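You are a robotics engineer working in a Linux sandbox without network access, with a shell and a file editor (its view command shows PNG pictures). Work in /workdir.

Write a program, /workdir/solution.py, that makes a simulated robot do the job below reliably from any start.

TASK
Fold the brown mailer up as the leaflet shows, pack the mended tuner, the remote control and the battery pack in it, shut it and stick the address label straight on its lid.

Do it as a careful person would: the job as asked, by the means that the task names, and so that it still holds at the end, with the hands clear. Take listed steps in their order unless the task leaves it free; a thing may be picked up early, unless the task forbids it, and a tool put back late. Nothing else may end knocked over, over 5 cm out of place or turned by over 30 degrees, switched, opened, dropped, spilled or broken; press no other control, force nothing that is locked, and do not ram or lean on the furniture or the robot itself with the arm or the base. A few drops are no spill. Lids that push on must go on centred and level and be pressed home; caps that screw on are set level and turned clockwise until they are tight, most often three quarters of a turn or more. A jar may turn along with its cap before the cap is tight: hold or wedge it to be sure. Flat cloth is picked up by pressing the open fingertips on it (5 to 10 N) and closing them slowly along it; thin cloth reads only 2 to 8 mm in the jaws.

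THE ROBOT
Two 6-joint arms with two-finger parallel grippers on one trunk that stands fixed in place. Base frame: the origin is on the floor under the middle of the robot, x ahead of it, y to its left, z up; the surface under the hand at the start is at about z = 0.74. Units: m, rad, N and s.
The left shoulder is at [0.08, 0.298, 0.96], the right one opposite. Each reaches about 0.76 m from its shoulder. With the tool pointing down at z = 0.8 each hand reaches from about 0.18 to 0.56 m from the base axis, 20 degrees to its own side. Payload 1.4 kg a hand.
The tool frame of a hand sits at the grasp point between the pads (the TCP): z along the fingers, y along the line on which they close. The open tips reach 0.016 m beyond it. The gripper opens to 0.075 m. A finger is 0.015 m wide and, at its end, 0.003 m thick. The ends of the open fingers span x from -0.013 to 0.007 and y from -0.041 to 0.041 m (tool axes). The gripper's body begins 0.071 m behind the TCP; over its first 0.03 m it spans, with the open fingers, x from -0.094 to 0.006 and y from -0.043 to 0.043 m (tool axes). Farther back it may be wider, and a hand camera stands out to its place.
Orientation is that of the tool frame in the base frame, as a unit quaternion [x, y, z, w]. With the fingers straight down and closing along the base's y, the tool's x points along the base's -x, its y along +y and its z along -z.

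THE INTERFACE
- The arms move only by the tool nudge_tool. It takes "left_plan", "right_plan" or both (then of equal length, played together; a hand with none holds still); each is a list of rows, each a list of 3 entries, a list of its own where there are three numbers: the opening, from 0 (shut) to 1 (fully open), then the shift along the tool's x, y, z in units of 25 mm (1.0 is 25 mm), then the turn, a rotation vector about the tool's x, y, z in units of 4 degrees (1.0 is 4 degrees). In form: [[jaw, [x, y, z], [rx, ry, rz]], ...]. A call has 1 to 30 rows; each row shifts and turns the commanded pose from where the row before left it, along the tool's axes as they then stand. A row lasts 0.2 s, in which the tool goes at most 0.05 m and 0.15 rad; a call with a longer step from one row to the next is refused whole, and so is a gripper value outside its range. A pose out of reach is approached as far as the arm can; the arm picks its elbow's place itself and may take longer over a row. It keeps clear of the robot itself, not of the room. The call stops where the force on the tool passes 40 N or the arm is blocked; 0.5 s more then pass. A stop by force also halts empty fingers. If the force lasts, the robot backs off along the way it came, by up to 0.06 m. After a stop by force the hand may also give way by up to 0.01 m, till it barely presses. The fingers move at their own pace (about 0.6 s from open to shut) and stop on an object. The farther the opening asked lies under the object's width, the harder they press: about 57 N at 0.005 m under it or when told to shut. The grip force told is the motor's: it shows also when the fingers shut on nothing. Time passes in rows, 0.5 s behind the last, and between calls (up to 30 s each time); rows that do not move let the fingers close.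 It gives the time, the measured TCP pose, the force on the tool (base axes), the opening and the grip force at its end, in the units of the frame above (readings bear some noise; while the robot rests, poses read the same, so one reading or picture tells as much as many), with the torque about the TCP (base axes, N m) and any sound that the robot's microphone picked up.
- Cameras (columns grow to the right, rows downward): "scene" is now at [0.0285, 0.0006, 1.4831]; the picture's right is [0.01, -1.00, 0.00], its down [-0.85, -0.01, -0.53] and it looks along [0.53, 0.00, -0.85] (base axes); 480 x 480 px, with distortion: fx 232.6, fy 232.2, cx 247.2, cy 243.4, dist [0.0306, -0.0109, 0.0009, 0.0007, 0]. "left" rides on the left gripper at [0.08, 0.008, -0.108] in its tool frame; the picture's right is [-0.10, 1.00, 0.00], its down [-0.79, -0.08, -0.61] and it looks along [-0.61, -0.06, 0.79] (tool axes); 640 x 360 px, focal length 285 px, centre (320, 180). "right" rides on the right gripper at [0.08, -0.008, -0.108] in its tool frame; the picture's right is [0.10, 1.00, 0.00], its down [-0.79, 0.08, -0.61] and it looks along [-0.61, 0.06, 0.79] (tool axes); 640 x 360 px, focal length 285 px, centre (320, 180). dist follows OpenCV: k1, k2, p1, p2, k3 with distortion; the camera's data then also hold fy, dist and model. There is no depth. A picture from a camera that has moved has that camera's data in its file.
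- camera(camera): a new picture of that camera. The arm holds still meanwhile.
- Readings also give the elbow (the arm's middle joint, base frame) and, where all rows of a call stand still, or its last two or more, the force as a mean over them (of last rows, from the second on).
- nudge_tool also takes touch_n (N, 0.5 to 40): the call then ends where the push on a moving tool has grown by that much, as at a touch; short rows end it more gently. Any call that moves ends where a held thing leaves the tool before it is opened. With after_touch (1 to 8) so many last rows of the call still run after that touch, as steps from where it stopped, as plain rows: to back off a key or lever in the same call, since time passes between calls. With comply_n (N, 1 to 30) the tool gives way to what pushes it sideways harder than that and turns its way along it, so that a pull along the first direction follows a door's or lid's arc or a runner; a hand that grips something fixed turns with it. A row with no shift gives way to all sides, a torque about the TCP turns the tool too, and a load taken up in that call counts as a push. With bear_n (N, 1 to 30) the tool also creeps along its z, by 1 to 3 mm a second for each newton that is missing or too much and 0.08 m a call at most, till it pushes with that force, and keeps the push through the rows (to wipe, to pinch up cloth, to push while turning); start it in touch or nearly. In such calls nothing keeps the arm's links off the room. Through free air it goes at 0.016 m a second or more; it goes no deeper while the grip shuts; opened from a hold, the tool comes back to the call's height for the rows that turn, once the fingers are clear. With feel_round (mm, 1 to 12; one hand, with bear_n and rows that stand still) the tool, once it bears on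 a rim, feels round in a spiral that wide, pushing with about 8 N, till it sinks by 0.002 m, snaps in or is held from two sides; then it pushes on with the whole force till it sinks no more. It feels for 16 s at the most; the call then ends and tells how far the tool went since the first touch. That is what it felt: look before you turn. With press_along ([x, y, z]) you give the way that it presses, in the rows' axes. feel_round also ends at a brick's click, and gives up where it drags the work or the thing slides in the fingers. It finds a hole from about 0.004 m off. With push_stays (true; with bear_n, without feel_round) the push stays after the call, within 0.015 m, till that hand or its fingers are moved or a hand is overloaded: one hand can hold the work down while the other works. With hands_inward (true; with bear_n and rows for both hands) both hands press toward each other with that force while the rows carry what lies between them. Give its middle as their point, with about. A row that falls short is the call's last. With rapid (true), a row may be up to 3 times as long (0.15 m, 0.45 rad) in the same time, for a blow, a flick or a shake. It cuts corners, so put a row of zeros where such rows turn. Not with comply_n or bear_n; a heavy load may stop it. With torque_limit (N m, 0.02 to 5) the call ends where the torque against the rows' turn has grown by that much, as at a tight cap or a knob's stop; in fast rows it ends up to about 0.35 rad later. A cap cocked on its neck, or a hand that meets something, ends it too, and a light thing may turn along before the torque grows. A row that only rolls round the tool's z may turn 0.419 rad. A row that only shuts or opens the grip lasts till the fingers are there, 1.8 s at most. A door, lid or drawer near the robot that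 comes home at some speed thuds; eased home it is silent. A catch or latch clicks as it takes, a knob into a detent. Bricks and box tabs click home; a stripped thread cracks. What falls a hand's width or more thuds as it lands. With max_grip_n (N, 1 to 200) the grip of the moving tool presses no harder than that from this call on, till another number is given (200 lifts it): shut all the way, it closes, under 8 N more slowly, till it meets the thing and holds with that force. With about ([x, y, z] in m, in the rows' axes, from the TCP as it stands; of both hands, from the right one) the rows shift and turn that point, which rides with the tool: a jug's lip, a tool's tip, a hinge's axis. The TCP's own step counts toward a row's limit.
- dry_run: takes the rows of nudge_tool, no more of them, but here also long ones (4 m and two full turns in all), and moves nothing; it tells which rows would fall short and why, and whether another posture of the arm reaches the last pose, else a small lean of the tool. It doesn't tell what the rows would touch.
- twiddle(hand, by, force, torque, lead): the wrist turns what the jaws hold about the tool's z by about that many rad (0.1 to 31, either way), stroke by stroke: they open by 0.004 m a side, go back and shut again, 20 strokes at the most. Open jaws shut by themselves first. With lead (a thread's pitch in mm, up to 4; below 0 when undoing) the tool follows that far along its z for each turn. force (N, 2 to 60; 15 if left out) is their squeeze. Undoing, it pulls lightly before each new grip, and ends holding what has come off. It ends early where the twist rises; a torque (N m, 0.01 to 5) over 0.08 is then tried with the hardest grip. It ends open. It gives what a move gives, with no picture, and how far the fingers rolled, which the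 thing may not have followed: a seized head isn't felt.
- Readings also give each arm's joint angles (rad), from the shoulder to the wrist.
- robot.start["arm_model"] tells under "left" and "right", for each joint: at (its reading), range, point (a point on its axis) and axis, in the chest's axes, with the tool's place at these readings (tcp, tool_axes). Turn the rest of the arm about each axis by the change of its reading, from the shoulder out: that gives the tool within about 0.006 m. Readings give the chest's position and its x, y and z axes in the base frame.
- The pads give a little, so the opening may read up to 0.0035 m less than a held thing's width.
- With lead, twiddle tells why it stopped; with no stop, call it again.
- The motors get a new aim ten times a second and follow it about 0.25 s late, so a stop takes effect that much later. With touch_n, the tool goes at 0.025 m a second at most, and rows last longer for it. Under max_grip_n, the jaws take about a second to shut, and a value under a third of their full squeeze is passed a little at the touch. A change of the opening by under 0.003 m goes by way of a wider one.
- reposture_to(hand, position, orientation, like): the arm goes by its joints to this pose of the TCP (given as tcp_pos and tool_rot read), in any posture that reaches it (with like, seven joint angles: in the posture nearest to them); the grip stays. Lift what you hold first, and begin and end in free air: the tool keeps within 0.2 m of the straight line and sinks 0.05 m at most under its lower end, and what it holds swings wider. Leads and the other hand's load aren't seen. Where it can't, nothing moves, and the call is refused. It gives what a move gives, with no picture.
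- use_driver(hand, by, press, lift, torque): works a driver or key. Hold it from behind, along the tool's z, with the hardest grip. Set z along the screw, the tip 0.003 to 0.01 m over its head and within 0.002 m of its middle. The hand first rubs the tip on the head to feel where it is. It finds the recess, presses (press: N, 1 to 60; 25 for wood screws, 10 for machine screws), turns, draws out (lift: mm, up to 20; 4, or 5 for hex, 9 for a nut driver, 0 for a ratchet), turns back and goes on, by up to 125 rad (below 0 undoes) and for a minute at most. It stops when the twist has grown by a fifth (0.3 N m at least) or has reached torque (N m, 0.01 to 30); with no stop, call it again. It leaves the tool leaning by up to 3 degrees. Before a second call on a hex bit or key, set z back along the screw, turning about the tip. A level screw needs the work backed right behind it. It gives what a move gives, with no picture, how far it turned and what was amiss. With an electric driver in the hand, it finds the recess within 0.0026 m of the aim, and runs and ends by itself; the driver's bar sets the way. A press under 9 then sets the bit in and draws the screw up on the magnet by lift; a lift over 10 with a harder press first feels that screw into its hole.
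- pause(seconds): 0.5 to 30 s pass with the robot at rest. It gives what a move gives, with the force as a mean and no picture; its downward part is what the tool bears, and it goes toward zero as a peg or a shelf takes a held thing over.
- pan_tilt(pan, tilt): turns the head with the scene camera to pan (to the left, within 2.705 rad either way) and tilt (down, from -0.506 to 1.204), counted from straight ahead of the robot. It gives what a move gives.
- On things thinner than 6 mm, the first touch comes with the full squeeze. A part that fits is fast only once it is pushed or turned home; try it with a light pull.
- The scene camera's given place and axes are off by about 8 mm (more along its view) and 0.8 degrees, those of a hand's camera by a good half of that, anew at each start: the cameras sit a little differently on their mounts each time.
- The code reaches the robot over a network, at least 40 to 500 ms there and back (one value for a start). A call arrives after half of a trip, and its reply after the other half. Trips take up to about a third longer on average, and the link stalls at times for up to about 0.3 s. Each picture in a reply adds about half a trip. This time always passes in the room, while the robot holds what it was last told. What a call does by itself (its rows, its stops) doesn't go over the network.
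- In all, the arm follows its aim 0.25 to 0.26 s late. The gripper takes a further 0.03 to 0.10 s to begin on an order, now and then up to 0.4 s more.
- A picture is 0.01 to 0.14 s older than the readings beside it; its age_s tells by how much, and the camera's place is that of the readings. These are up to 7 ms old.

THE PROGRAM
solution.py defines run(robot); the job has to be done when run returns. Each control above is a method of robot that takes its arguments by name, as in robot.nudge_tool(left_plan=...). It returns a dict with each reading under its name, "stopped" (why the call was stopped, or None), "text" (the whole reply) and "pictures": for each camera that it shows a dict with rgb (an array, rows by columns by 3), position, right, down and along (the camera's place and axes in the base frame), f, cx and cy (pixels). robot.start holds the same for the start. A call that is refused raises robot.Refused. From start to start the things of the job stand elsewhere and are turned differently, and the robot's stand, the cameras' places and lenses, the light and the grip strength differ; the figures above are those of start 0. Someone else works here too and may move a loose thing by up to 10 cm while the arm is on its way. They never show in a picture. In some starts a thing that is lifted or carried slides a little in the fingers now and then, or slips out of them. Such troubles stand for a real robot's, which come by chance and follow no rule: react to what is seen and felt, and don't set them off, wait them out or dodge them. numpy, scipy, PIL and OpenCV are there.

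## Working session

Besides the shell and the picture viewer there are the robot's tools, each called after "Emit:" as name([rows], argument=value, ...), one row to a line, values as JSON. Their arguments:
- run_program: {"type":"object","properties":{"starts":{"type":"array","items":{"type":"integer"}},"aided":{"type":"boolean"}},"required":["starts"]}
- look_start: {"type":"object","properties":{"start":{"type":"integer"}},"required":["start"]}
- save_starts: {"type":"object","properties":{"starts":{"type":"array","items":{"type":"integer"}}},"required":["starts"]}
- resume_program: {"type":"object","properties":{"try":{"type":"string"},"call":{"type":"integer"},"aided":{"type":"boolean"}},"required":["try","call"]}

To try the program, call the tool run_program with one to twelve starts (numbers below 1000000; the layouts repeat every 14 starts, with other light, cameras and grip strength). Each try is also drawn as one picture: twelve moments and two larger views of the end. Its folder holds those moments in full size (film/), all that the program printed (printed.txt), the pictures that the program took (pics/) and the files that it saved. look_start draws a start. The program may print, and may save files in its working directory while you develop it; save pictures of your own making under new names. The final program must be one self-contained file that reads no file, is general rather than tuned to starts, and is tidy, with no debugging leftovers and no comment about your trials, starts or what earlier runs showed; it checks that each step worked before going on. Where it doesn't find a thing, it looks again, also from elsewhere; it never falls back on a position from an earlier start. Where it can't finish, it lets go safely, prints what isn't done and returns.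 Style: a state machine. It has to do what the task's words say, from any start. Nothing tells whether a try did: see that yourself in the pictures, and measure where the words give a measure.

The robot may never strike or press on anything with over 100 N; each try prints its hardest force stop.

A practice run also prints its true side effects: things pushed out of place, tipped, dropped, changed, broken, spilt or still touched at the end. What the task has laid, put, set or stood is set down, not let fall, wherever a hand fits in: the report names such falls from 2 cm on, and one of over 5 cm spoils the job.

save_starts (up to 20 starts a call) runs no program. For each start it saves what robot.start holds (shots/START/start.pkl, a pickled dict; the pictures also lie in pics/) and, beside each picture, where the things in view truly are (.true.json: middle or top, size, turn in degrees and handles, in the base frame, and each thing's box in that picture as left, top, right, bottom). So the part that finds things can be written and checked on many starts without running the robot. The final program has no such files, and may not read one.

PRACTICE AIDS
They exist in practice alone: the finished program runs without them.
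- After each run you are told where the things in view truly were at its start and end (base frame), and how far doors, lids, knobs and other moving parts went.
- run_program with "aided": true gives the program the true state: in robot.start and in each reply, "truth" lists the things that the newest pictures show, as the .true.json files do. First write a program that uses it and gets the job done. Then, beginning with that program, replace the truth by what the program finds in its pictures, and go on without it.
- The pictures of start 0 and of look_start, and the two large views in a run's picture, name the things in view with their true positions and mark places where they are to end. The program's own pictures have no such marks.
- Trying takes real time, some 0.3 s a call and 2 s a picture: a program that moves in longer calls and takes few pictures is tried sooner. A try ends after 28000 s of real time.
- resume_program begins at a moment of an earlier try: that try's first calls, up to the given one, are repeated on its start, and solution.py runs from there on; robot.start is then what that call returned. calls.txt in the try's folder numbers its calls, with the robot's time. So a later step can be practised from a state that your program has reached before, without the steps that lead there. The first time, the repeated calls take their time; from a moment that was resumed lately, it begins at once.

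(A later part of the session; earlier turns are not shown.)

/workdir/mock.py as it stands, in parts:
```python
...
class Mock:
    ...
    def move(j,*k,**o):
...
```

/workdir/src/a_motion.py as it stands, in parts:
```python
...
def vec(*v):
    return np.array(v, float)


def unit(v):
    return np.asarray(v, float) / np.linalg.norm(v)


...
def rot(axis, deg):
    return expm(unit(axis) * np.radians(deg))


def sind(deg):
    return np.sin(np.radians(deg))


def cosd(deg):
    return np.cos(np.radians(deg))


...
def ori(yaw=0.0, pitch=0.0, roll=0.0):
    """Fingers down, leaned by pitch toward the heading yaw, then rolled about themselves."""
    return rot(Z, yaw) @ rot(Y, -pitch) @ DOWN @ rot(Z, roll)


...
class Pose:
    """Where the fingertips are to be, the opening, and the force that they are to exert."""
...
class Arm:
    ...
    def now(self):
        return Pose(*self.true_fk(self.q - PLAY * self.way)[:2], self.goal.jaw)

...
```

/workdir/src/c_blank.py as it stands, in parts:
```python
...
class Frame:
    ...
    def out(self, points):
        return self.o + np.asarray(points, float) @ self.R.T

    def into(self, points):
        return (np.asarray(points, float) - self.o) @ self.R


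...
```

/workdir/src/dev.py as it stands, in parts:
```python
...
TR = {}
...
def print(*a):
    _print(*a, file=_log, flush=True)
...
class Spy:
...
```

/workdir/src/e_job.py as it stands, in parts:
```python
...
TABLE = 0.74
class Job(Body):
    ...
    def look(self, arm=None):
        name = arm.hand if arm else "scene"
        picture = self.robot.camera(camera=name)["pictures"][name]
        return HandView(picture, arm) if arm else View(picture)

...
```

```bash
cd /workdir; cat src/c_blank.py src/d_mailer.py src/e_job.py src/f_sides.py src/g_lid.py; cat crop.py last.sh build.sh mont.py
```

```text
# ---------------------------------------------------------------- the flat blank
# The mailer's own axes: u from the front wall to the lid, v to the left, origin under the middle of its floor.

CARD = 0.003
SLOT = 0.0045


def crease_list():
    """The creases, cuts and slots of the flat blank: two ends and the width of the dark band."""
    lines = [((u, -half), (u, half), 0.006) for u, half in ((-0.064, 0.096), (0.064, 0.096), (0.1377, 0.088), (0.262, 0.084))]
    for s in (1, -1):
        lines += [((-0.058, s * 0.103), (0.058, s * 0.103), 0.006), ((-0.056, s * 0.18), (0.056, s * 0.18), 0.012),
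                  ((-0.126, s * 0.1002), (-0.072, s * 0.1002), 0.006), ((0.072, s * 0.1002), (0.126, s * 0.1002), 0.006),
                  ((0.146, s * 0.092), (0.254, s * 0.092), 0.006)]
        for t in (1, -1):
            lines += [((t * 0.0662, s * 0.11), (t * 0.0662, s * 0.154), 0.002), ((t * 0.022, s * 0.0968), (t * 0.045, s * 0.0968), SLOT)]
    return lines


def crease_pieces(length):
    """The creases cut in short pieces: middles, directions, widths."""
    pieces = []
    for a, b, width in crease_list():
        a, b = vec(*a, CARD), vec(*b, CARD)
        n = max(1, round(np.linalg.norm(b - a) / length))
        pieces += [(a + (b - a) * (i + 0.5) / n, unit(b - a), width) for i in range(n)]
    return [np.array(column) for column in zip(*pieces)]


class Frame:
    def __init__(self, origin, yaw):
        self.o, self.yaw, self.R = np.array(origin, float), yaw, rot(Z, yaw)

    def out(self, points):
        return self.o + np.asarray(points, float) @ self.R.T

    def into(self, points):
        return (np.asarray(points, float) - self.o) @ self.R


def brownness(rgb):
    """Where a picture shows card or wood."""
    r, g, b = cv2.GaussianBlur(rgb, (0, 0), 1.0).astype(np.float32).transpose(2, 0, 1) + 1
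    return (r > 1.25 * b) & (r > 1.02 * g) & (g > 1.1 * b) & (r > 55)


def log_grey(view):
    """Log brightness; not a number where the picture is not brown."""
    grey = np.log(view.rgb.astype(np.float32) @ np.float32([0.35, 0.55, 0.1]) + 4)
    grey[~ndimage.binary_erosion(ndimage.binary_closing(brownness(view.rgb), iterations=3))] = np.nan
    return grey


def darkness_map(view, frame, us, vs, step):
    """Narrow dark bands, seen from above on a grid in a frame."""
    u, v = np.meshgrid(np.arange(*us, step), np.arange(*vs, step), indexing="ij")
    points = frame.out(np.stack([u, v, np.full_like(u, CARD)], -1))
    grey = view.warp(points, log_grey(view))
    known = np.isfinite(grey) & view.inside(view.project(points), 2)
    grey, weight = np.where(known, grey, 0).astype(np.float32), known.astype(np.float32)

    def blur(size):
        return cv2.GaussianBlur(grey, (0, 0), size / step) / (cv2.GaussianBlur(weight, (0, 0), size / step) + 1e-6)

    return np.clip(blur(0.006) - blur(0.002), -0.03, 0.03) * weight


def match_creases(view, near, reach, turns):
    """The blank's frame by a search within reach of near, and how well the creases match there."""
    step, us, vs = 0.002, vec(-0.13, 0.28), vec(-0.2, 0.2)
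    shape = (len(np.arange(*us, step)), len(np.arange(*vs, step)))
    drawn, card = np.zeros(shape, np.float32), np.zeros(shape, np.float32)

    def cell(p):
        return round((p[1] - vs[0]) / step), round((p[0] - us[0]) / step)

    for a, b, width in crease_list():
        cv2.line(drawn, cell(a), cell(b), 1.0, max(2, round(width / step) - 1))
    for a, b in (((-0.125, -0.14), (0.125, 0.14)), ((-0.055, -0.2), (0.055, 0.2)), ((0.1, -0.1), (0.28, 0.1))):
        cv2.rectangle(card, cell(a), cell(b), 1.0, -1)
    pattern = (cv2.GaussianBlur(drawn, (0, 0), 1.2) - cv2.GaussianBlur(drawn, (0, 0), 3.5)) * card
    best = (-1.0, near)
    for turn in turns:
        frame = Frame(near.o, near.yaw + turn)
        dark = darkness_map(view, frame, us + [-reach, reach], vs + [-reach, reach], step)
        energy = cv2.matchTemplate(dark * dark, card, cv2.TM_CCORR) + 2e-5 * card.sum()
        score = cv2.matchTemplate(dark, pattern, cv2.TM_CCORR) / np.sqrt(energy * (pattern ** 2).sum())
        i, j = np.unravel_index(score.argmax(), score.shape)
        if score[i, j] > best[0]:
            best = (score[i, j], Frame(frame.out([i * step - reach, j * step - reach, 0]), frame.yaw))
    return best[1], best[0]


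def find_creases(view, frame, reach, length=0.02):
    """Pieces of crease near where a frame puts them: their middles and directions, and the pixels where they are seen."""
    middles, ways, widths = crease_pieces(length)
    across = np.abs(np.cross(Z, ways))
    step = 0.0005
    offsets = np.arange(-reach - 0.024, reach + 0.0241, step)
    along = np.linspace(-0.45, 0.45, 15) * length
    points = frame.out(middles[:, None, None] + along[None, :, None, None] * ways[:, None, None]
                       + offsets[None, None, :, None] * across[:, None, None])
    flat = points.reshape(-1, len(offsets), 3)
    grey = np.where(view.inside(view.project(flat), 2), view.warp(flat, log_grey(view)), np.nan)
    dips = []
    for width, profile in zip(widths, grey.reshape(points.shape[:3]).mean(1)):
        gap = round((0.5 * width + 0.002) / step)
        smooth = ndimage.gaussian_filter1d(profile, 0.2 * width / step, truncate=2)
        before, after = np.roll(smooth, gap) - smooth, np.roll(smooth, -gap) - smooth
        dip = np.nan_to_num((before + after) / 2 - 0.25 * np.maximum(np.abs(before - after) - 0.1, 0), nan=-1)
        dips.append(dip / 0.06 * (dip < 0.25) if width > 0.005 else dip / 0.1)
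    dips = np.array(dips)
    guess = np.zeros(len(dips))
    if reach > 0.004:
        votes = np.clip(dips - 0.2, 0, np.where(widths > 0.005, 1, 2)[:, None])
        for axis in (0, 1):
            group = across[:, axis] > 0.5
            guess[group] = best_shear(votes[group], middles[group], offsets, reach)
    near = np.where(np.abs(offsets - guess[:, None]) <= min(reach, 0.004), dips, -1)
    rows, k = np.arange(len(near)), near.argmax(1).clip(1, len(offsets) - 2)
    good = (near[rows, k] > 0.4) & (np.minimum(near[rows, k - 1], near[rows, k + 1]) > 0) & (widths != SLOT)
    return middles[good], ways[good], view.project(frame.out(middles + offsets[k, None] * across))[good]


def best_shear(votes, middles, offsets, reach):
    """The offsets, linear over the blank, that collect the most votes."""
    step = offsets[1] - offsets[0]
    weight = votes.max(1) + 1e-6
    places = middles[:, :2] - np.average(middles[:, :2], 0, weight)
    slopes = np.linspace(-1, 1, 17) * min(0.08, 4 * reach)
    a, b, c = np.meshgrid(slopes, slopes, np.arange(-reach, reach, 2 * step), indexing="ij")
    trials = np.c_[a.ravel(), b.ravel()] @ places.T + c.reshape(-1, 1)
    index = np.rint((trials - offsets[0]) / step).astype(int).clip(0, len(offsets) - 1)
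    return trials[votes[np.arange(len(votes)), index].sum(1).argmax()]


def line_misses(view, frame, seen, p=None, R=None):
    """By how many pixels the seen pieces lie beside their lines."""
    middles, ways, pixels = seen
    a = view.project(frame.out(middles), p, R)
    d = view.project(frame.out(middles + 0.002 * ways), p, R) - a
    return (d[:, 0] * (pixels - a)[:, 1] - d[:, 1] * (pixels - a)[:, 0]) / (np.linalg.norm(d, axis=1) + 1e-9)


# ---------------------------------------------------------------- the arms' true geometry

class HandView(View):
    """A hand camera's picture, placed by the arm's corrected geometry."""

    def __init__(self, picture, arm):
        super().__init__(picture)
        p, R, _ = arm.fk(arm.q)
        self.arm, self.q, self.width = arm, arm.q - PLAY * arm.way, arm.width
        self.on_tool = R.T @ (self.p - p), R.T @ self.R
        self.place()

    def mounted(self):
        return self.on_tool[0] + self.arm.mount[:3], expm(self.arm.mount[3:]) @ self.on_tool[1]

    def place(self):
        p, R, _ = self.arm.true_fk(self.q)
        place, axes = self.mounted()
        self.p, self.R = p + R @ place, R @ axes


def finger_corners(width):
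    return np.array([[0.0065, s * (width / 2 + 0.0012), 0.0] for s in (1, -1)])


def find_fingertips(views):
    """Pixels of the two fingers' corners, from pictures with the same opening."""
    view = views[0]
    grey = np.percentile([v.rgb[..., 0] for v in views], 70, axis=0).astype(np.float32)
    found = []
    for x, y in view.project(finger_corners(view.width), *view.mounted()).astype(int):
        patch = cv2.resize(grey[y - 20:y + 20, x - 20:x + 20], None, fx=4, fy=4, interpolation=cv2.INTER_CUBIC)
        labels, _ = ndimage.label(patch < (np.percentile(patch, 2) + np.percentile(patch, 70)) / 2)
        rows, columns = np.nonzero(labels == np.bincount(labels[labels > 0]).argmax())
        top = rows < rows.min() + 6
        found.append((vec(columns[top].mean() + 0.5, rows.min()) / 4 - 0.5) + [x - 20, y - 20])
    return np.array(found)


def fit_arms(views, frame, tips):
    """Fits the arms' errors and the blank's frame to the creases and fingertips seen; gives the frame."""
    first = {view.arm: view for view in views}

    def apply(x):
        for arm, errors in zip(first, x[3:].reshape(len(first), -1)):
            if not np.array_equal(errors, arm.errors):
                arm.set_errors(errors.copy())
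                for view in views:
                    if view.arm is arm:
                        view.place()
        blank = Frame(frame.o + [x[0], x[1], 0], frame.yaw + np.degrees(x[2]))
        return blank, np.concatenate([line_misses(view, blank, view.seen) for view in views])

    def misses(x):
        out = [apply(x)[1] * weights, x[:3] / [0.03, 0.03, 0.05]]
        for arm, view in first.items():
            out.append((arm.errors - ERROR_GUESS) / ERROR_SPREAD)
            if arm in tips:
                out.append(2 * (view.project(finger_corners(view.width), *view.mounted()) - tips[arm]).ravel())
        return np.concatenate(out)

    x, weights = np.concatenate([np.zeros(3)] + [arm.errors for arm in first]), 0.4
    for scale in (20.0, 4.0, 2.0, 1.5, 1.5):
        x = newton_step(misses, x)
        blank, missed = apply(x)
        weights = 0.4 / np.sqrt(1 + (missed / scale) ** 4)
    for arm in first:
        arm.goal = Pose(*arm.true_fk(arm.q_goal)[:2], arm.goal.jaw)
    return blank


# ---------------------------------------------------------------- the mailer as it folds

def panel_table():
    """Each panel's parent, hinge point, hinge axis and outline, all on the flat blank. Paired panels are (name, side)."""
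    def both_sides(*half):
        return list(half) + [(u, -v) for u, v in half[::-1]]

    table = {"floor": (None, (0, 0), Y, both_sides((-0.064, 0.103), (0.064, 0.103))),
             "front": ("floor", (-0.064, 0), Y, both_sides((-0.064, 0.1005), (-0.137, 0.1005))),
             "back": ("floor", (0.064, 0), -Y, both_sides((0.064, 0.1005), (0.1377, 0.1005))),
             "lid": ("back", (0.1377, 0), -Y, both_sides((0.1377, 0.092), (0.262, 0.092))),
             "tuck": ("lid", (0.262, 0), -Y, both_sides((0.262, 0.088), (0.305, 0.088), (0.323, 0.08), (0.3295, 0.062)))}
    for s in (1, -1):
        def add(name, parent, hinge, *outline):
            table[name, s] = (parent, (0, s * hinge), s * X, [(u, s * v) for u, v in outline])

        for name, t in (("front", -1), ("back", 1)):
            ear = (0.067, 0.1005), (0.067, 0.157), (0.071, 0.161), (0.119, 0.161), (0.133, 0.136), (0.1346, 0.1005)
            add(name + " ear", name, 0.1005, *[(t * u, v) for u, v in ear])
        add("outer", "floor", 0.103, (-0.0653, 0.103), (-0.0653, 0.1766), (0.0653, 0.1766), (0.0653, 0.103))
        add("top", ("outer", s), 0.1766, (-0.061, 0.1766), (-0.061, 0.1833), (0.061, 0.1833), (0.061, 0.1766))
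        add("inner", ("top", s), 0.1833, (-0.061, 0.1833), (-0.058, 0.254), (0.058, 0.254), (0.061, 0.1833))
        add("wing", "lid", 0.092, (0.141, 0.092), (0.165, 0.132), (0.193, 0.157), (0.232, 0.157), (0.2554, 0.092))
    return {name: (parent, vec(*hinge, CARD / 2), axis, np.array([(u, v, CARD / 2) for u, v in outline]))
            for name, (parent, hinge, axis, outline) in table.items()}


PANELS = panel_table()


def placement(panel, folds):
    """The turn and shift that take a panel from the flat blank to where the folds (degrees by panel) put it."""
    parent, hinge, axis, _ = PANELS[panel]
    if parent is None:
        return np.eye(3), np.zeros(3)
    R, t = placement(parent, folds)
    turn = rot(axis, folds.get(panel, 0.0))
    return R @ turn, t + R @ (hinge - turn @ hinge)


def folded(panel, folds, points):
    R, t = placement(panel, folds)
    return np.asarray(points, float) @ R.T + t


def crease_moment(deg, length):
    """The moment (N m) with which a crease of some length resists its first folding."""
    return 1.1 * length * np.clip(deg / 10, 0, 1)


# ---------------------------------------------------------------- the job

TABLE = 0.74


class Job(Body):
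    def __init__(self, robot):
        super().__init__(robot)
        self.box = None

    def parked(self, arm):
        return Pose([0.27, arm.side * 0.42, 0.95], ori(arm.side * 10), JAW_MAX)

    def look(self, arm=None):
        name = arm.hand if arm else "scene"
        picture = self.robot.camera(camera=name)["pictures"][name]
        return HandView(picture, arm) if arm else View(picture)

    def viewpoint(self, arm, target, R, distance):
        """The pose in which the hand's camera looks at a point from a distance."""
        camera, along = vec(0.08, 0.008 * arm.side, -0.124), unit([-0.61, -0.06 * arm.side, 0.79])
        return Pose(target - R @ (camera + distance * along), R, JAW_MAX)

    def find_blank(self):
        self.take(self.robot.pan_tilt(pan=0.0, tilt=1.05))
        self.move({arm: self.parked(arm) for arm in self.arms.values()}, speed=0.2)
        self.box, score = match_creases(self.look(), Frame([0.35, 0, TABLE], 0), 0.2, np.arange(-50, 51, 2))

    def measure_arms(self):
        """Each hand's camera looks at the blank from several sides, which tells where the fingers truly are."""
        views, tips = [], {}
        for arm in self.arms.values():
            own = []
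            for u, v, heading, pitch, roll, distance in ((0.0, 0.0, -30, -15, -10, 0.26), (0.01, 0.03, -70, 5, 20, 0.22),
                                                         (0.03, 0.0, -40, -10, 70, 0.22), (0.0, -0.06, -40, 20, 0, 0.21),
                                                         (0.13, 0.0, -10, 0, -20, 0.24), (0.02, 0.08, -10, -10, -40, 0.21)):
                R = ori(arm.side * heading, pitch, arm.side * roll)
                pose = self.viewpoint(arm, self.box.out([u, arm.side * v, 0]), R, distance)
                pose.p[0] += max(0.0, 0.2 - (pose.p + R @ vec(0.09, 0, -0.124))[0], 0.21 - (pose.p - 0.2 * R[:, 2])[0])
                self.move({arm: pose}, speed=0.2, rest=2)
                view = self.look(arm)
                view.seen = find_creases(view, self.box, 0.02 if own else 0.045)
                own.append(view)
                self.box = fit_arms(own, self.box, {})
            tips[arm] = find_fingertips(own)
            self.box = fit_arms(own, self.box, tips)
            for view in own:
                view.seen = find_creases(view, self.box, 0.01)
            views += own
            self.move({arm: arm.goal.but(by=0.08 * Z)}, {arm: self.parked(arm)}, speed=0.2)
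        self.box = fit_arms(views, self.box, tips)
        self.views, self.tips = views, tips

    # -- poses and small skills

    def at(self, p, R, jaw=0.0, push=(0, 0, 0), finger=0):
        """A pose given in the mailer's axes; with finger 1 or -1, p is the place of that fingertip."""
        R = self.box.R @ R
        return Pose(self.box.out(p) - finger * jaw / 2 * R[:, 1], R, jaw, self.box.R @ vec(*push))

    def on(self, panel, folds, p, R, jaw=0.0, push=(0, 0, 0), finger=0):
        """A pose given on the flat blank, carried along with a panel."""
        turn, shift = placement(panel, folds)
        return self.at(turn @ vec(*p) + shift, turn @ R, jaw, turn @ vec(*push), finger)

    def hold_down(self, arm, pose, force):
        self.move({arm: pose.but(0.012 * Z)}, speed=0.15)
        self.move({arm: pose}, speed=0.025)
        self.move({arm: pose.but(push=-force * Z)})

    def let_up(self, arm, height=0.03):
        self.move({arm: arm.goal.but()}, {arm: arm.goal.but(height * Z)})

    def pry(self, arm, hinge, outward, reach, length, R, angle):
        """Lifts the edge of a panel that lies on the table with the face of one finger, till its crease keeps a bend."""
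        finger = np.sign(R[:, 1] @ outward)

        def edge(deg=0.0, along=0.0, down=0.0, beyond=0.0, above=0.0):
            ray, normal = cosd(deg) * outward + sind(deg) * Z, cosd(deg) * Z - sind(deg) * outward
            push = crease_moment(deg, length) / reach * normal - along * ray - down * Z
            return self.at(hinge + (reach + beyond) * ray + (above + 0.006 * abs(R[2, 0])) * Z, R, JAW_MAX, push, finger)

        def slipped():
            return (arm.goal.p - arm.now.p) @ self.box.R @ outward > 0.013

        self.move({arm: edge(beyond=0.005, above=0.03)}, speed=0.2)
        for most in (6, angle, angle, 6, angle, angle):
            self.move({arm: edge(beyond=0.005, above=0.008)})
            self.move({arm: edge(beyond=0.005)}, speed=0.02)
            self.move(*[{arm: edge(0, along, down)} for along, down in ((1, 0), (1, 7), (2, 0), (2, 7), (4, 5), (4.5, 0))], speed=0.04)
            show(self, 'in', arm.hand[0])
            for deg in np.linspace(0, most, 2 + most // 12)[1:]:
                self.move({arm: edge(deg, 5.0)}, speed=0.03)
                show(self, f'arc{deg:.0f}', arm.hand[0])
                if slipped():
                    break
            else:
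                deg = 0.5 * most
                self.move({arm: edge(deg, 3.0)}, {arm: edge(deg, beyond=0.004).but()}, speed=0.04)
                if most == angle:
                    return self.move({arm: edge(deg, beyond=0.012).but()}, {arm: edge(deg, beyond=0.012, above=0.04).but()})
            self.move({arm: edge(deg, beyond=0.01).but()})
            show(self, 'free', '')
        raise Failed("a panel's edge could not be lifted from the table")


def sideways(s, lean, pitch):
    """Fingers pitched forward and leaned so that they point in from the side s."""
    return rot(X, -s * lean) @ ori(0, pitch)


def astride(j, arm, down=0.0, lean=0.0, jaw=0.0, up=0.0):
    s = arm.side
    R = rot(X, -s * 1.15 * lean) @ ori(0, 38)
    return j.at(vec(0.014, s * 0.103, 0) + rot(X, -s * lean) @ vec(0, -s * 0.003, 0.012) - up * R[:, 2], R, jaw, (0, 0, -down))


def ear(j, A, t, ph, r=0.044, load=1.0, wall=90):
    s = A.side
    name = 'front' if t < 0 else 'back'
    Rp, sh = placement((name + ' ear', s), {name: wall, (name + ' ear', s): ph})
    p = Rp @ vec(t * (0.1 if t < 0 else 0.09), s * (0.1005 + r), -0.005) + sh
    Rt = ori(-s * np.interp(ph, (90, 165), (80, 100)), 48) if t < 0 else sideways(s, np.interp(ph, (0, 90, 115, 150), (62, 68, 68, 50)), np.interp(ph, (30, 110, 150), (0, 30, 50)))
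    return j.at(p, Rt, 0, load * crease_moment(max(ph, 0), 0.067) / r * Rp[:, 2])


def roll(j, s, al, be, a, b, push=(0, -2, -2), top=95):
    f = {('outer', s): al, ('top', s): min(be, top), ('inner', s): max(be - top, 0)}
    Lp = folded(('inner', s), f, (-0.01, s * (0.1833 + b), -0.0015))
    Tp = folded(('outer', s), f, (-0.01, s * (0.1766 - a), 0))
    d = Tp - Lp
    lean = np.degrees(np.arctan2(-d[2], s * d[1]))
    return j.at((Lp + Tp) / 2, sideways(s, lean, 22), np.linalg.norm(d), vec(*push) * (1, s, 1))


def single(j, s, al, lean, r):
    f = {('outer', s): al}
    return j.at(folded(('outer', s), f, (-0.01, s * (0.103 + r), -0.004)), sideways(s, lean, 22), 0, 0.14 / r * placement(('outer', s), f)[0][:, 2])


def by_wall(j, arm, down=0.0, lean=0.0, jaw=0.0, up=0.0, along=0.0):
    s = arm.side
    R = rot(X, -s * 1.1 * lean) @ ori(0, 38)
    return j.at(vec(0.01, s * 0.104, 0) + rot(X, -s * lean) @ vec(0, -s * 0.0045, 0.028) - up * R[:, 2], R, jaw, (0, -s * along, -down))


def lead(j, s, al, be, b, lean, jaw, force=0.0, gap=0.0, top=95):
    f = {('outer', s): al, ('top', s): min(be, top), ('inner', s): max(be - top, 0)}
    R, t = placement(('inner', s), f)
    return j.at(R @ vec(-0.012, s * (0.1833 + b), -0.002 - gap) + t, sideways(s, lean, 24), jaw, force * R[:, 2], -s)


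def wing(j, A, th, lid, ph, al, jaw=0.0, push=(0, 0, 0), out=0.0, a=0.192, w=0.042):
    s = A.side
    out -= 0.014
    P = j.on(('wing', s), {'back': th, 'lid': lid, ('wing', s): ph}, (a + out * sind(al), s * (0.092 + w + out * cosd(al)), 0.0015), ori(-s * (90 + al), 90, -s * 90), jaw)
    return P.but(push=j.box.R @ vec(*push))


def on_tuck(j, A, lid, ta, load=1.0, r=0.045):
    Rp, t = placement('tuck', {'back': 89, 'lid': lid, 'tuck': ta})
    R = rot(Y, np.interp(lid + ta, (35, 160), (5, -20))) @ ori(-A.side * 90, 50)
    return j.at(Rp @ vec(0.262 + r, A.side * 0.03, -0.003) + t, R, 0, load * crease_moment(max(ta, 0), 0.176) / r * Rp[:, 2])


def on_wing(j, A, lid, ph, load=1.0, down=0.0, w=0.04):
    s = A.side
    Rp, t = placement(('wing', s), {'back': 89, 'lid': lid, ('wing', s): ph})
    R = ori(-s * np.interp(ph, (45, 110), (92, 78)), 68)
    return j.at(Rp @ vec(0.222, s * (0.092 + w), -0.003) + t, R, 0, load * 0.125 / w * Rp[:, 2] - down * Z)


def over_ridge(j, A, lid, ta, r, b, down=0.0, up=0.0):
    f = {'back': 89, 'lid': lid, 'tuck': ta}
    P, Q = folded('tuck', f, (0.262 + r, A.side * 0.025, -0.001)), folded('lid', f, (0.262 - b, A.side * 0.025, -0.003))
    d = Q - P
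    return j.at((P + Q) / 2 + up * Z, rot(Y, -np.degrees(np.arctan2(d[2], d[0]))) @ ori(-A.side * 90, 35), np.linalg.norm(d), -down * Z)


def cup(j, A, lid, v, al=12, jaw=0.042, inward=0.0, closing=0.0, a=0.215, gap=0.0):
    s = A.side
    return j.on('lid', {'back': 89, 'lid': lid}, (a, s * v, jaw / 2 - gap), ori(-s * (90 + al), 90, -s * 90), jaw, (0, -s * inward, closing))


def by_tuck(j, A, lid, ta, jaw=0.0, out=0.0, down=0.0, al=0, r=0.04, flip=1):
    s = A.side
    P = j.on('tuck', {'back': 89, 'lid': lid, 'tuck': ta}, (0.262 + r + out * sind(al), s * (0.064 + out * cosd(al)), 0.0015), ori(-s * (90 + al), 90, -s * 90 * flip), jaw)
    return P.but(push=-down * Z)
"""crop.py run [n] : the last n scene pictures of a run, cut around the middle and enlarged"""
import sys,glob;from lib import *
d=sorted(glob.glob(f'/workdir/runs/{sys.argv[1]}*'))[0];n=int(sys.argv[2]) if len(sys.argv)>2 else 6
F=sorted(glob.glob(d+'/pics/*.png'))[-n:];ims=[]
for f in F:
    im=cv2.imread(f)[...,::-1]
    ims.append(cv2.resize(im[140:300,130:415],(468,263),interpolation=cv2.INTER_CUBIC) if 'scene' in f else cv2.resize(im[::-1,::-1],(468,263)))
save(grid(ims,3))
#!/bin/bash
d=$(ls -d /workdir/runs/* | tail -1); n=$(basename $d | cut -d_ -f1)
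for r in /workdir/runs/${n}_*; do echo "== $r"; cat $r/log.txt | sed -E "s/ (lfe|rfe|lbe|rbe|lo|lt|li|ro|rt|ri)=(8[89]|9[0-2])\\b//g" | cut -c1-240; done
cat src/[a-z]_*.py src/dev.py src/$1.py > solution.py
import sys
from PIL import Image, ImageDraw
# usage: mont.py out cols scale files...
out,cols,sc=sys.argv[1],int(sys.argv[2]),float(sys.argv[3]); fs=sys.argv[4:]
ims=[]
for f in fs:
    a=Image.open(f).convert('RGB')
    if ('_left' in f or '_right' in f) and 'pics' in f: a=a.rotate(180)
    a=a.resize((int(a.width*sc),int(a.height*sc)),Image.LANCZOS)
    ImageDraw.Draw(a).text((3,3),f.split('/')[-1],fill=(255,255,0))
    ims.append(a)
w=max(a.width for a in ims);h=max(a.height for a in ims)
im=Image.new('RGB',(w*cols,h*((len(ims)+cols-1)//cols)))
for i,a in enumerate(ims): im.paste(a,(i%cols*w,i//cols*h))
im.save(out)
```

```bash
cd /workdir; python3 mont.py v/a.png 2 0.8 runs/074_start0/pics/007_right.png runs/074_start0/pics/009_right.png runs/074_start0/pics/012_right.png runs/074_start0/pics/014_right.png
```

```text
(no output)
```

View /workdir/v/a.png

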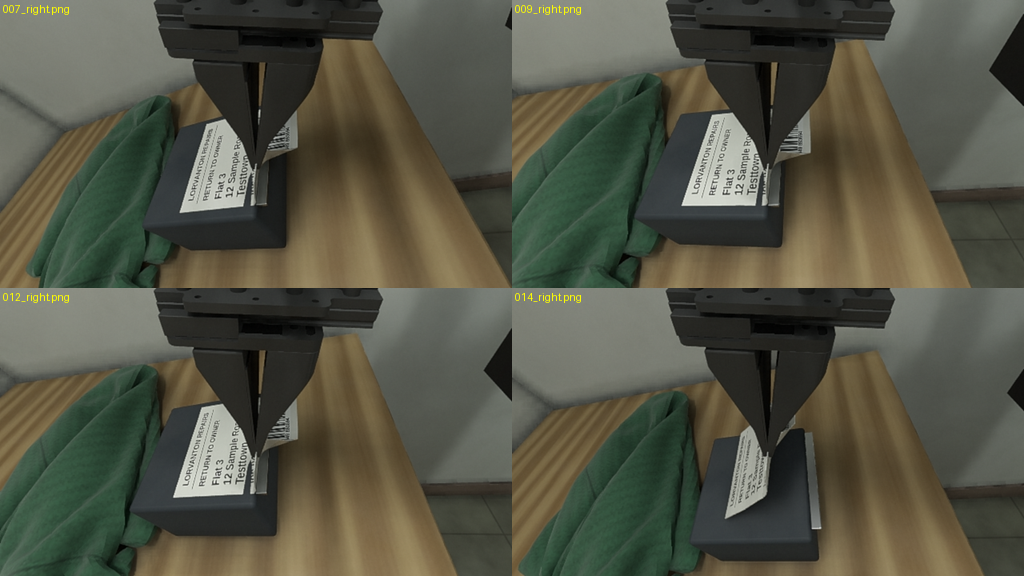

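```bash
cd /workdir; cat > src/exp52.py <<'E'
HALT=False
def run(robot):
    j=Job(Spy(robot));L,R=j.left,j.right;j.box=Frame([0.4,0,TABLE],0)
    j.move({R:Pose((0.3,-0.36,0.92),ori(0,10),0.04)},speed=0.2);j.look()
    t=TR['address label'];TR.setdefault('label feeder',t);F=Frame(t['centre'],t['yaw']+90);F=Frame(F.out([-0.0167,0,0]),F.yaw)
    y,d,be={-68:(0.04,(-0.2,0.15,1),70),-92:(0.04,(0,-0.6,1),80),-93:(-0.04,(0,0,1),80),-98:(0.04,(0,0,1),80)}[round(t['yaw'])];fl=1;print(y,d)
    def P(an,be,jaw=0,push=(0,0,0),r=0.018,by=(0,0,0),T=np.eye(3)):
        Rt=F.R@T@rot(Y,be)@ori(0,90,90*fl);f=-np.sign(Rt[:,1]@F.R@vec(sind(be),0,cosd(be)));d=vec(-cosd(an),0,sind(an))
        return Pose(F.out((r+0.014)*d+by+y*Y)+0.014*Rt[:,2]-f*jaw/2*Rt[:,1],Rt,jaw,F.R@vec(*push))
    def see(tag):
        j.look(R);print(j.robot.n,tag,F.into(R.now.p),(F.R.T@R.force).round(),R.width,[(TR[k]['centre'],TR[k]['tilt'],TR[k]['yaw']) for k in ('address label','label feeder')])
        return abs(TR['address label']['tilt']-TR['label feeder']['tilt'])>3 or TR['label feeder']['tilt']>15
    j.move({R:P(10,70,0.04,by=(-0.03,0,0.04))},{R:P(10,70,0.04,by=(-0.03,0,0.002))})
    j.move(*[{R:P(an,70,0.04)} for an in (14,30,45,65)],speed=0.03)
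    j.move({R:P(70,70)},speed=0.02,rest=3);see('shut')
    for n in (4,7,10,12,14,16,18,20,23,26):
        j.move({R:P(be,be,0,n*unit(d))},rest=3)
        if see(n): break
    j.move({R:P(be,be,by=(0,0,0.1))});see('up');j.look()
    j.move({R:P(be,40,by=(0.1,0.1,0.1))});see('up');j.look()
E
bash build.sh exp52; for s in 12 0 5 2; do python3 mock.py $s | tail -3; done
```

```text
time 36 calls 16
6 shut [-0.0058  0.041   0.016 <- room 8 f+ feeder r 16/16; room -2 f- feeder r 7/13
time 38 calls 16
6 shut [-0.0065  0.0415  0.016 <- room 8 f+ feeder r 19/20; room -2 f- feeder r 7/13
time 38 calls 16
6 shut [-0.0061 -0.039   0.016 <- room 8 f+ feeder r 19/20; room -2 f- feeder r 7/13
time 38 calls 16
6 shut [-0.0065  0.0414  0.016 <- room 8 f+ feeder r 21/21; room -2 f- feeder r 7/13
```

Emit:
run_program(starts=[12,0,5,2], aided=true)

```text
start 12: the program ran to its end; ended at 35 s after 32 calls; force stops 0; side effects: parcel label is still touched; picture: runs/075_start12/film.png
truly, at the start (base frame, m): brown mailer middle [0.362, -0.005, 0.741], turned -93.0 degrees; mended tuner middle [0.496, 0.295, 0.749], turned -1.0 degrees; brown mailer inside top [0.366, -0.006, 0.743], turned -93.0 degrees; remote control middle [0.332, 0.303, 0.748], turned -89.0 degrees; battery pack middle [0.663, 0.245, 0.748], turned -66.0 degrees; address label middle [0.358, -0.433, 0.815], turned -68.0 degrees; brown mailer left inner wall middle [0.374, 0.213, 0.741], turned to 0.0 degrees (shut 90.0, open 0.0); brown mailer left wall top middle [0.372, 0.174, 0.741], turned to 0.0 degrees (shut 90.0, open 0.0); brown mailer right outer wall middle [0.354, -0.145, 0.741], turned to 0.0 degrees (shut 90.0, open 0.0); brown mailer right front ear middle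 [0.256, -0.129, 0.741], turned to -0.0 degrees (shut 90.0, open 0.0); brown mailer left outer wall middle [0.37, 0.134, 0.741], turned to 0.0 degrees (shut 90.0, open 0.0); brown mailer right wall top middle [0.352, -0.185, 0.741], turned to 0.0 degrees (shut 90.0, open 0.0); brown mailer front wall middle [0.262, 0.0, 0.741], turned to 0.0 degrees (shut 90.0, open 0.0); brown mailer left front ear middle [0.27, 0.129, 0.741], turned to -0.0 degrees (shut 90.0, open 0.0); brown mailer right inner wall middle [0.35, -0.224, 0.741], turned to 0.0 degrees (shut 90.0, open 0.0); brown mailer right back ear middle [0.454, -0.14, 0.741], turned to 0.0 degrees (shut 90.0, open 0.0)
truly, at the end (base frame, m): brown mailer middle [0.362, -0.005, 0.741], turned -93.0 degrees; mended tuner middle [0.496, 0.295, 0.749], turned -1.0 degrees; brown mailer inside top [0.366, -0.006, 0.743], turned -93.0 degrees; remote control middle [0.332, 0.303, 0.748], turned -89.0 degrees; battery pack middle [0.663, 0.245, 0.748], turned -66.0 degrees; address label middle [0.41, -0.311, 0.903], turned -76.0 degrees; brown mailer right inner wall middle [0.35, -0.224, 0.741], turned to 0.0 degrees (shut 90.0, open 0.0); brown mailer left inner wall middle [0.374, 0.213, 0.741], turned to 0.0 degrees (shut 90.0, open 0.0); label feeder middle [0.386, -0.419, 0.777], turned -70.0 degrees; brown mailer left wall top middle [0.372, 0.174, 0.741], turned to 0.0 degrees (shut 90.0, open 0.0); brown mailer right wall top middle [0.352, -0.185, 0.741], turned to 0.0 degrees (shut 90.0, open 0.0); brown mailer left outer wall middle [0.37, 0.134, 0.741], turned to 0.0 degrees (shut 90.0, open 0.0); brown mailer right outer wall middle [0.354, -0.145, 0.741], turned to 0.0 degrees (shut 90.0, open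 0.0); brown mailer left front ear middle [0.27, 0.129, 0.741], turned to -0.0 degrees (shut 90.0, open 0.0); brown mailer right back ear middle [0.454, -0.14, 0.741], turned to 0.0 degrees (shut 90.0, open 0.0); brown mailer left back ear middle [0.468, 0.118, 0.741], turned to 0.0 degrees (shut 90.0, open 0.0)
truly, parts that move: brown mailer left inner wall turns from 90 (shut) to 0 (open) degrees: 0 at the start, 0 to 0 on the way, 0 at the end; brown mailer left wall top turns from 90 (shut) to 0 (open) degrees: 0 at the start, 0 to 0 on the way, 0 at the end; brown mailer right outer wall turns from 90 (shut) to 0 (open) degrees: 0 at the start, 0 to 0 on the way, 0 at the end; brown mailer right front ear turns from 90 (shut) to 0 (open) degrees: -0 at the start, -0 to -0 on the way, -0 at the end; brown mailer left outer wall turns from 90 (shut) to 0 (open) degrees: 0 at the start, 0 to 0 on the way, 0 at the end; brown mailer right wall top turns from 90 (shut) to 0 (open) degrees: 0 at the start, 0 to 0 on the way, 0 at the end; brown mailer front wall turns from 90 (shut) to 0 (open) degrees: 0 at the start, 0 to 0 on the way, 0 at the end; brown mailer left front ear turns from 90 (shut) to 0 (open) degrees: -0 at the start, -0 to -0 on the way, -0 at the end

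start 0: the program ran to its end; ended at 26 s after 22 calls; force stops 0; side effects: parcel label is still touched; parcel label does not stay where it was left; picture: runs/075_start0/film.png
truly, at the start (base frame, m): brown mailer middle [0.385, 0.107, 0.741], turned -63.0 degrees; mended tuner middle [0.776, 0.331, 0.749], turned -32.0 degrees; brown mailer inside top [0.389, 0.109, 0.743], turned -63.0 degrees; remote control middle [0.377, 0.381, 0.748], turned -113.0 degrees; battery pack middle [0.595, 0.393, 0.748], turned 91.0 degrees; address label middle [0.394, -0.341, 0.815], turned -92.0 degrees; brown mailer left wall top middle [0.304, 0.268, 0.741], turned to 0.0 degrees (shut 90.0, open 0.0); brown mailer left inner wall middle [0.286, 0.303, 0.741], turned to 0.0 degrees (shut 90.0, open 0.0); brown mailer left outer wall middle [0.322, 0.232, 0.741], turned to 0.0 degrees (shut 90.0, open 0.0); brown mailer front wall middle [0.296, 0.062, 0.741], turned to 0.0 degrees (shut 90.0, open 0.0); brown mailer left front ear middle [0.239, 0.177, 0.741], turned to -0.0 degrees (shut 90.0, open 0.0); brown mailer right front ear middle [0.355, -0.052, 0.741], turned to -0.0 degrees (shut 90.0, open 0.0); brown mailer left back ear middle [0.416, 0.267, 0.741], turned to 0.0 degrees (shut 90.0, open 0.0); brown mailer right outer wall middle [0.449, -0.018, 0.741], turned to -0.0 degrees (shut 90.0, open 0.0); brown mailer right wall top middle [0.467, -0.053, 0.741], turned to 0.0 degrees (shut 90.0, open 0.0); brown mailer back wall middle [0.475, 0.153, 0.741], turned to -0.0 degrees (shut 90.0, open 0.0)
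truly, at the end (base frame, m): brown mailer middle [0.385, 0.107, 0.741], turned -63.0 degrees; mended tuner middle [0.776, 0.331, 0.749], turned -32.0 degrees; brown mailer inside top [0.389, 0.109, 0.743], turned -63.0 degrees; remote control middle [0.377, 0.381, 0.748], turned -113.0 degrees; battery pack middle [0.595, 0.393, 0.748], turned 91.0 degrees; address label middle [0.506, -0.235, 0.919], turned -97.0 degrees; brown mailer left wall top middle [0.304, 0.268, 0.741], turned to 0.0 degrees (shut 90.0, open 0.0); brown mailer left inner wall middle [0.286, 0.303, 0.741], turned to 0.0 degrees (shut 90.0, open 0.0); brown mailer left outer wall middle [0.322, 0.232, 0.741], turned to 0.0 degrees (shut 90.0, open 0.0); label feeder middle [0.427, -0.342, 0.777], turned -92.0 degrees; brown mailer left front ear middle [0.239, 0.177, 0.741], turned to -0.0 degrees (shut 90.0, open 0.0); brown mailer right inner wall middle [0.484, -0.088, 0.741], turned to 0.0 degrees (shut 90.0, open 0.0); brown mailer left back ear middle [0.416, 0.267, 0.741], turned to 0.0 degrees (shut 90.0, open 0.0); brown mailer right wall top middle [0.467, -0.053, 0.741], turned to 0.0 degrees (shut 90.0, open 0.0); brown mailer right outer wall middle [0.449, -0.018, 0.741], turned to -0.0 degrees (shut 90.0, open 0.0); brown mailer right front ear middle [0.355, -0.052, 0.741], turned to -0.0 degrees (shut 90.0, open 0.0)
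truly, parts that move: brown mailer left wall top turns from 90 (shut) to 0 (open) degrees: 0 at the start, 0 to 0 on the way, 0 at the end; brown mailer left inner wall turns from 90 (shut) to 0 (open) degrees: 0 at the start, 0 to 0 on the way, 0 at the end; brown mailer left outer wall turns from 90 (shut) to 0 (open) degrees: 0 at the start, 0 to 0 on the way, 0 at the end; brown mailer front wall turns from 90 (shut) to 0 (open) degrees: 0 at the start, 0 to 0 on the way, 0 at the end; brown mailer left front ear turns from 90 (shut) to 0 (open) degrees: -0 at the start, -0 to -0 on the way, -0 at the end; brown mailer right front ear turns from 90 (shut) to 0 (open) degrees: -0 at the start, -0 to -0 on the way, -0 at the end; brown mailer left back ear turns from 90 (shut) to 0 (open) degrees: 0 at the start, 0 to 0 on the way, 0 at the end; brown mailer right outer wall turns from 90 (shut) to 0 (open) degrees: -0 at the start, -0 to -0 on the way, -0 at the end

start 5: the program ran to its end; ended at 35 s after 32 calls; force stops 0; side effects: parcel label is still touched; picture: runs/075_start5/film.png
truly, at the start (base frame, m): brown mailer middle [0.38, 0.066, 0.742], turned -75.0 degrees; mended tuner middle [0.548, 0.339, 0.749], turned -13.0 degrees; brown mailer inside top [0.384, 0.067, 0.743], turned -75.0 degrees; remote control middle [0.345, 0.345, 0.748], turned -88.0 degrees; battery pack middle [0.688, 0.307, 0.748], turned -116.0 degrees; address label middle [0.344, -0.385, 0.815], turned -93.0 degrees; brown mailer left inner wall middle [0.323, 0.277, 0.742], turned to -0.0 degrees (shut 90.0, open 0.0); brown mailer left wall top middle [0.334, 0.239, 0.742], turned to -0.0 degrees (shut 90.0, open 0.0); brown mailer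 left outer wall middle [0.344, 0.201, 0.742], turned to 0.1 degrees (shut 90.0, open 0.0); brown mailer left back ear middle [0.443, 0.216, 0.742], turned to 0.0 degrees (shut 90.0, open 0.0); brown mailer right front ear middle [0.318, -0.085, 0.742], turned to 0.0 degrees (shut 90.0, open 0.0); brown mailer front wall middle [0.283, 0.039, 0.741], turned to 0.0 degrees (shut 90.0, open 0.0); brown mailer left front ear middle [0.251, 0.164, 0.741], turned to -0.0 degrees (shut 90.0, open 0.0); brown mailer right outer wall middle [0.417, -0.07, 0.742], turned to 0.0 degrees (shut 90.0, open 0.0); brown mailer left lid wing middle [0.542, 0.233, 0.741], turned to 0.0 degrees (shut 90.0, open 0.0); brown mailer right wall top middle [0.427, -0.108, 0.742], turned to -0.0 degrees (shut 90.0, open 0.0)
truly, at the end (base frame, m): brown mailer middle [0.38, 0.066, 0.742], turned -75.0 degrees; mended tuner middle [0.548, 0.339, 0.749], turned -13.0 degrees; brown mailer inside top [0.384, 0.067, 0.743], turned -75.0 degrees; remote control middle [0.345, 0.345, 0.748], turned -88.0 degrees; battery pack middle [0.688, 0.307, 0.748], turned -116.0 degrees; address label middle [0.457, -0.294, 0.913], turned -91.0 degrees; label feeder middle [0.356, -0.389, 0.777], turned -97.0 degrees; brown mailer left inner wall middle [0.323, 0.277, 0.742], turned to -0.0 degrees (shut 90.0, open 0.0); brown mailer left wall top middle [0.334, 0.239, 0.742], turned to -0.0 degrees (shut 90.0, open 0.0); brown mailer left outer wall middle [0.344, 0.201, 0.742], turned to 0.1 degrees (shut 90.0, open 0.0); brown mailer left back ear middle [0.443, 0.216, 0.742], turned to 0.0 degrees (shut 90.0, open 0.0); brown mailer left front ear middle [0.251, 0.164, 0.741], turned to -0.0 degrees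 (shut 90.0, open 0.0); brown mailer right inner wall middle [0.437, -0.146, 0.742], turned to -0.0 degrees (shut 90.0, open 0.0); green t-shirt middle [0.628, -0.406, 0.763], its own corners (two of the hem, then the upper outer ends) [[0.696, -0.346, 0.746], [0.612, -0.427, 0.742], [0.585, -0.241, 0.741], [0.75, -0.314, 0.742]], the middle of its top edge [0.644, -0.27, 0.748], 21% lying open; brown mailer left lid wing middle [0.542, 0.233, 0.741], turned to 0.0 degrees (shut 90.0, open 0.0); brown mailer right wall top middle [0.427, -0.108, 0.742], turned to -0.0 degrees (shut 90.0, open 0.0)
truly, parts that move: brown mailer left inner wall turns from 90 (shut) to 0 (open) degrees: -0 at the start, -0 to -0 on the way, -0 at the end; brown mailer left wall top turns from 90 (shut) to 0 (open) degrees: -0 at the start, -0 to -0 on the way, -0 at the end; brown mailer left outer wall turns from 90 (shut) to 0 (open) degrees: 0.1 at the start, 0.1 to 0.1 on the way, 0.1 at the end; brown mailer left back ear turns from 90 (shut) to 0 (open) degrees: 0 at the start, 0 to 0 on the way, 0 at the end; brown mailer right front ear turns from 90 (shut) to 0 (open) degrees: 0 at the start, 0 to 0 on the way, 0 at the end; brown mailer front wall turns from 90 (shut) to 0 (open) degrees: 0 at the start, 0 to 0 on the way, 0 at the end; brown mailer left front ear turns from 90 (shut) to 0 (open) degrees: -0 at the start, -0 to -0 on the way, -0 at the end; brown mailer right outer wall turns from 90 (shut) to 0 (open) degrees: 0 at the start, 0 to 0 on the way, 0 at the end

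start 2: the program ran to its end; ended at 39 s after 32 calls; force stops 0; side effects: parcel label is still touched; picture: runs/075_start2/film.png
truly, at the start (base frame, m): brown mailer middle [0.424, -0.03, 0.741], turned -92.0 degrees; mended tuner middle [0.594, 0.285, 0.749], turned -173.0 degrees; brown mailer inside top [0.428, -0.03, 0.743], turned -92.0 degrees; remote control middle [0.351, 0.251, 0.748], turned -22.0 degrees; battery pack middle [0.74, 0.183, 0.748], turned 116.0 degrees; address label middle [0.368, -0.364, 0.815], turned -98.0 degrees; brown mailer front wall middle [0.324, -0.027, 0.741], turned to 0.0 degrees (shut 90.0, open 0.0); brown mailer right front ear middle [0.321, -0.155, 0.741], turned to -0.0 degrees (shut 90.0, open 0.0); brown mailer left inner wall middle [0.431, 0.189, 0.741], turned to 0.0 degrees (shut 90.0, open 0.0); brown mailer left front ear middle [0.329, 0.102, 0.741], turned to -0.0 degrees (shut 90.0, open 0.0); brown mailer left wall top middle [0.43, 0.15, 0.741], turned to 0.0 degrees (shut 90.0, open 0.0); brown mailer left outer wall middle [0.429, 0.11, 0.741], turned to 0.0 degrees (shut 90.0, open 0.0); brown mailer right outer wall middle [0.42, -0.17, 0.741], turned to -0.0 degrees (shut 90.0, open 0.0); brown mailer right wall top middle [0.419, -0.209, 0.741], turned to 0.0 degrees (shut 90.0, open 0.0); brown mailer right inner wall middle [0.418, -0.249, 0.741], turned to 0.0 degrees (shut 90.0, open 0.0); brown mailer back wall middle [0.525, -0.033, 0.741], turned to 0.0 degrees (shut 90.0, open 0.0)
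truly, at the end (base frame, m): brown mailer middle [0.424, -0.03, 0.741], turned -92.0 degrees; mended tuner middle [0.594, 0.285, 0.749], turned -173.0 degrees; brown mailer inside top [0.428, -0.03, 0.743], turned -92.0 degrees; remote control middle [0.351, 0.251, 0.748], turned -22.0 degrees; battery pack middle [0.74, 0.183, 0.748], turned 116.0 degrees; address label middle [0.484, -0.281, 0.905], turned -103.0 degrees; brown mailer right inner wall middle [0.418, -0.249, 0.741], turned to 0.0 degrees (shut 90.0, open 0.0); brown mailer right wall top middle [0.419, -0.209, 0.741], turned to 0.0 degrees (shut 90.0, open 0.0); brown mailer right outer wall middle [0.42, -0.17, 0.741], turned to -0.0 degrees (shut 90.0, open 0.0); label feeder middle [0.398, -0.366, 0.777], turned -98.0 degrees; brown mailer right back ear middle [0.52, -0.162, 0.741], turned to 0.0 degrees (shut 90.0, open 0.0); brown mailer left inner wall middle [0.431, 0.189, 0.741], turned to 0.0 degrees (shut 90.0, open 0.0); brown mailer left front ear middle [0.329, 0.102, 0.741], turned to -0.0 degrees (shut 90.0, open 0.0); brown mailer left wall top middle [0.43, 0.15, 0.741], turned to 0.0 degrees (shut 90.0, open 0.0); brown mailer left outer wall middle [0.429, 0.11, 0.741], turned to 0.0 degrees (shut 90.0, open 0.0); brown mailer right front ear middle [0.321, -0.155, 0.741], turned to -0.0 degrees (shut 90.0, open 0.0)
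truly, parts that move: brown mailer front wall turns from 90 (shut) to 0 (open) degrees: 0 at the start, 0 to 0 on the way, 0 at the end; brown mailer right front ear turns from 90 (shut) to 0 (open) degrees: -0 at the start, -0 to -0 on the way, -0 at the end; brown mailer left inner wall turns from 90 (shut) to 0 (open) degrees: 0 at the start, 0 to 0 on the way, 0 at the end; brown mailer left front ear turns from 90 (shut) to 0 (open) degrees: -0 at the start, -0 to -0 on the way, -0 at the end; brown mailer left wall top turns from 90 (shut) to 0 (open) degrees: 0 at the start, 0 to 0 on the way, 0 at the end; brown mailer left outer wall turns from 90 (shut) to 0 (open) degrees: 0 at the start, 0 to 0 on the way, 0 at the end; brown mailer right outer wall turns from 90 (shut) to 0 (open) degrees: -0 at the start, -0 to -0 on the way, -0 at the end; brown mailer right wall top turns from 90 (shut) to 0 (open) degrees: 0 at the start, 0 to 0 on the way, 0 at the end
```

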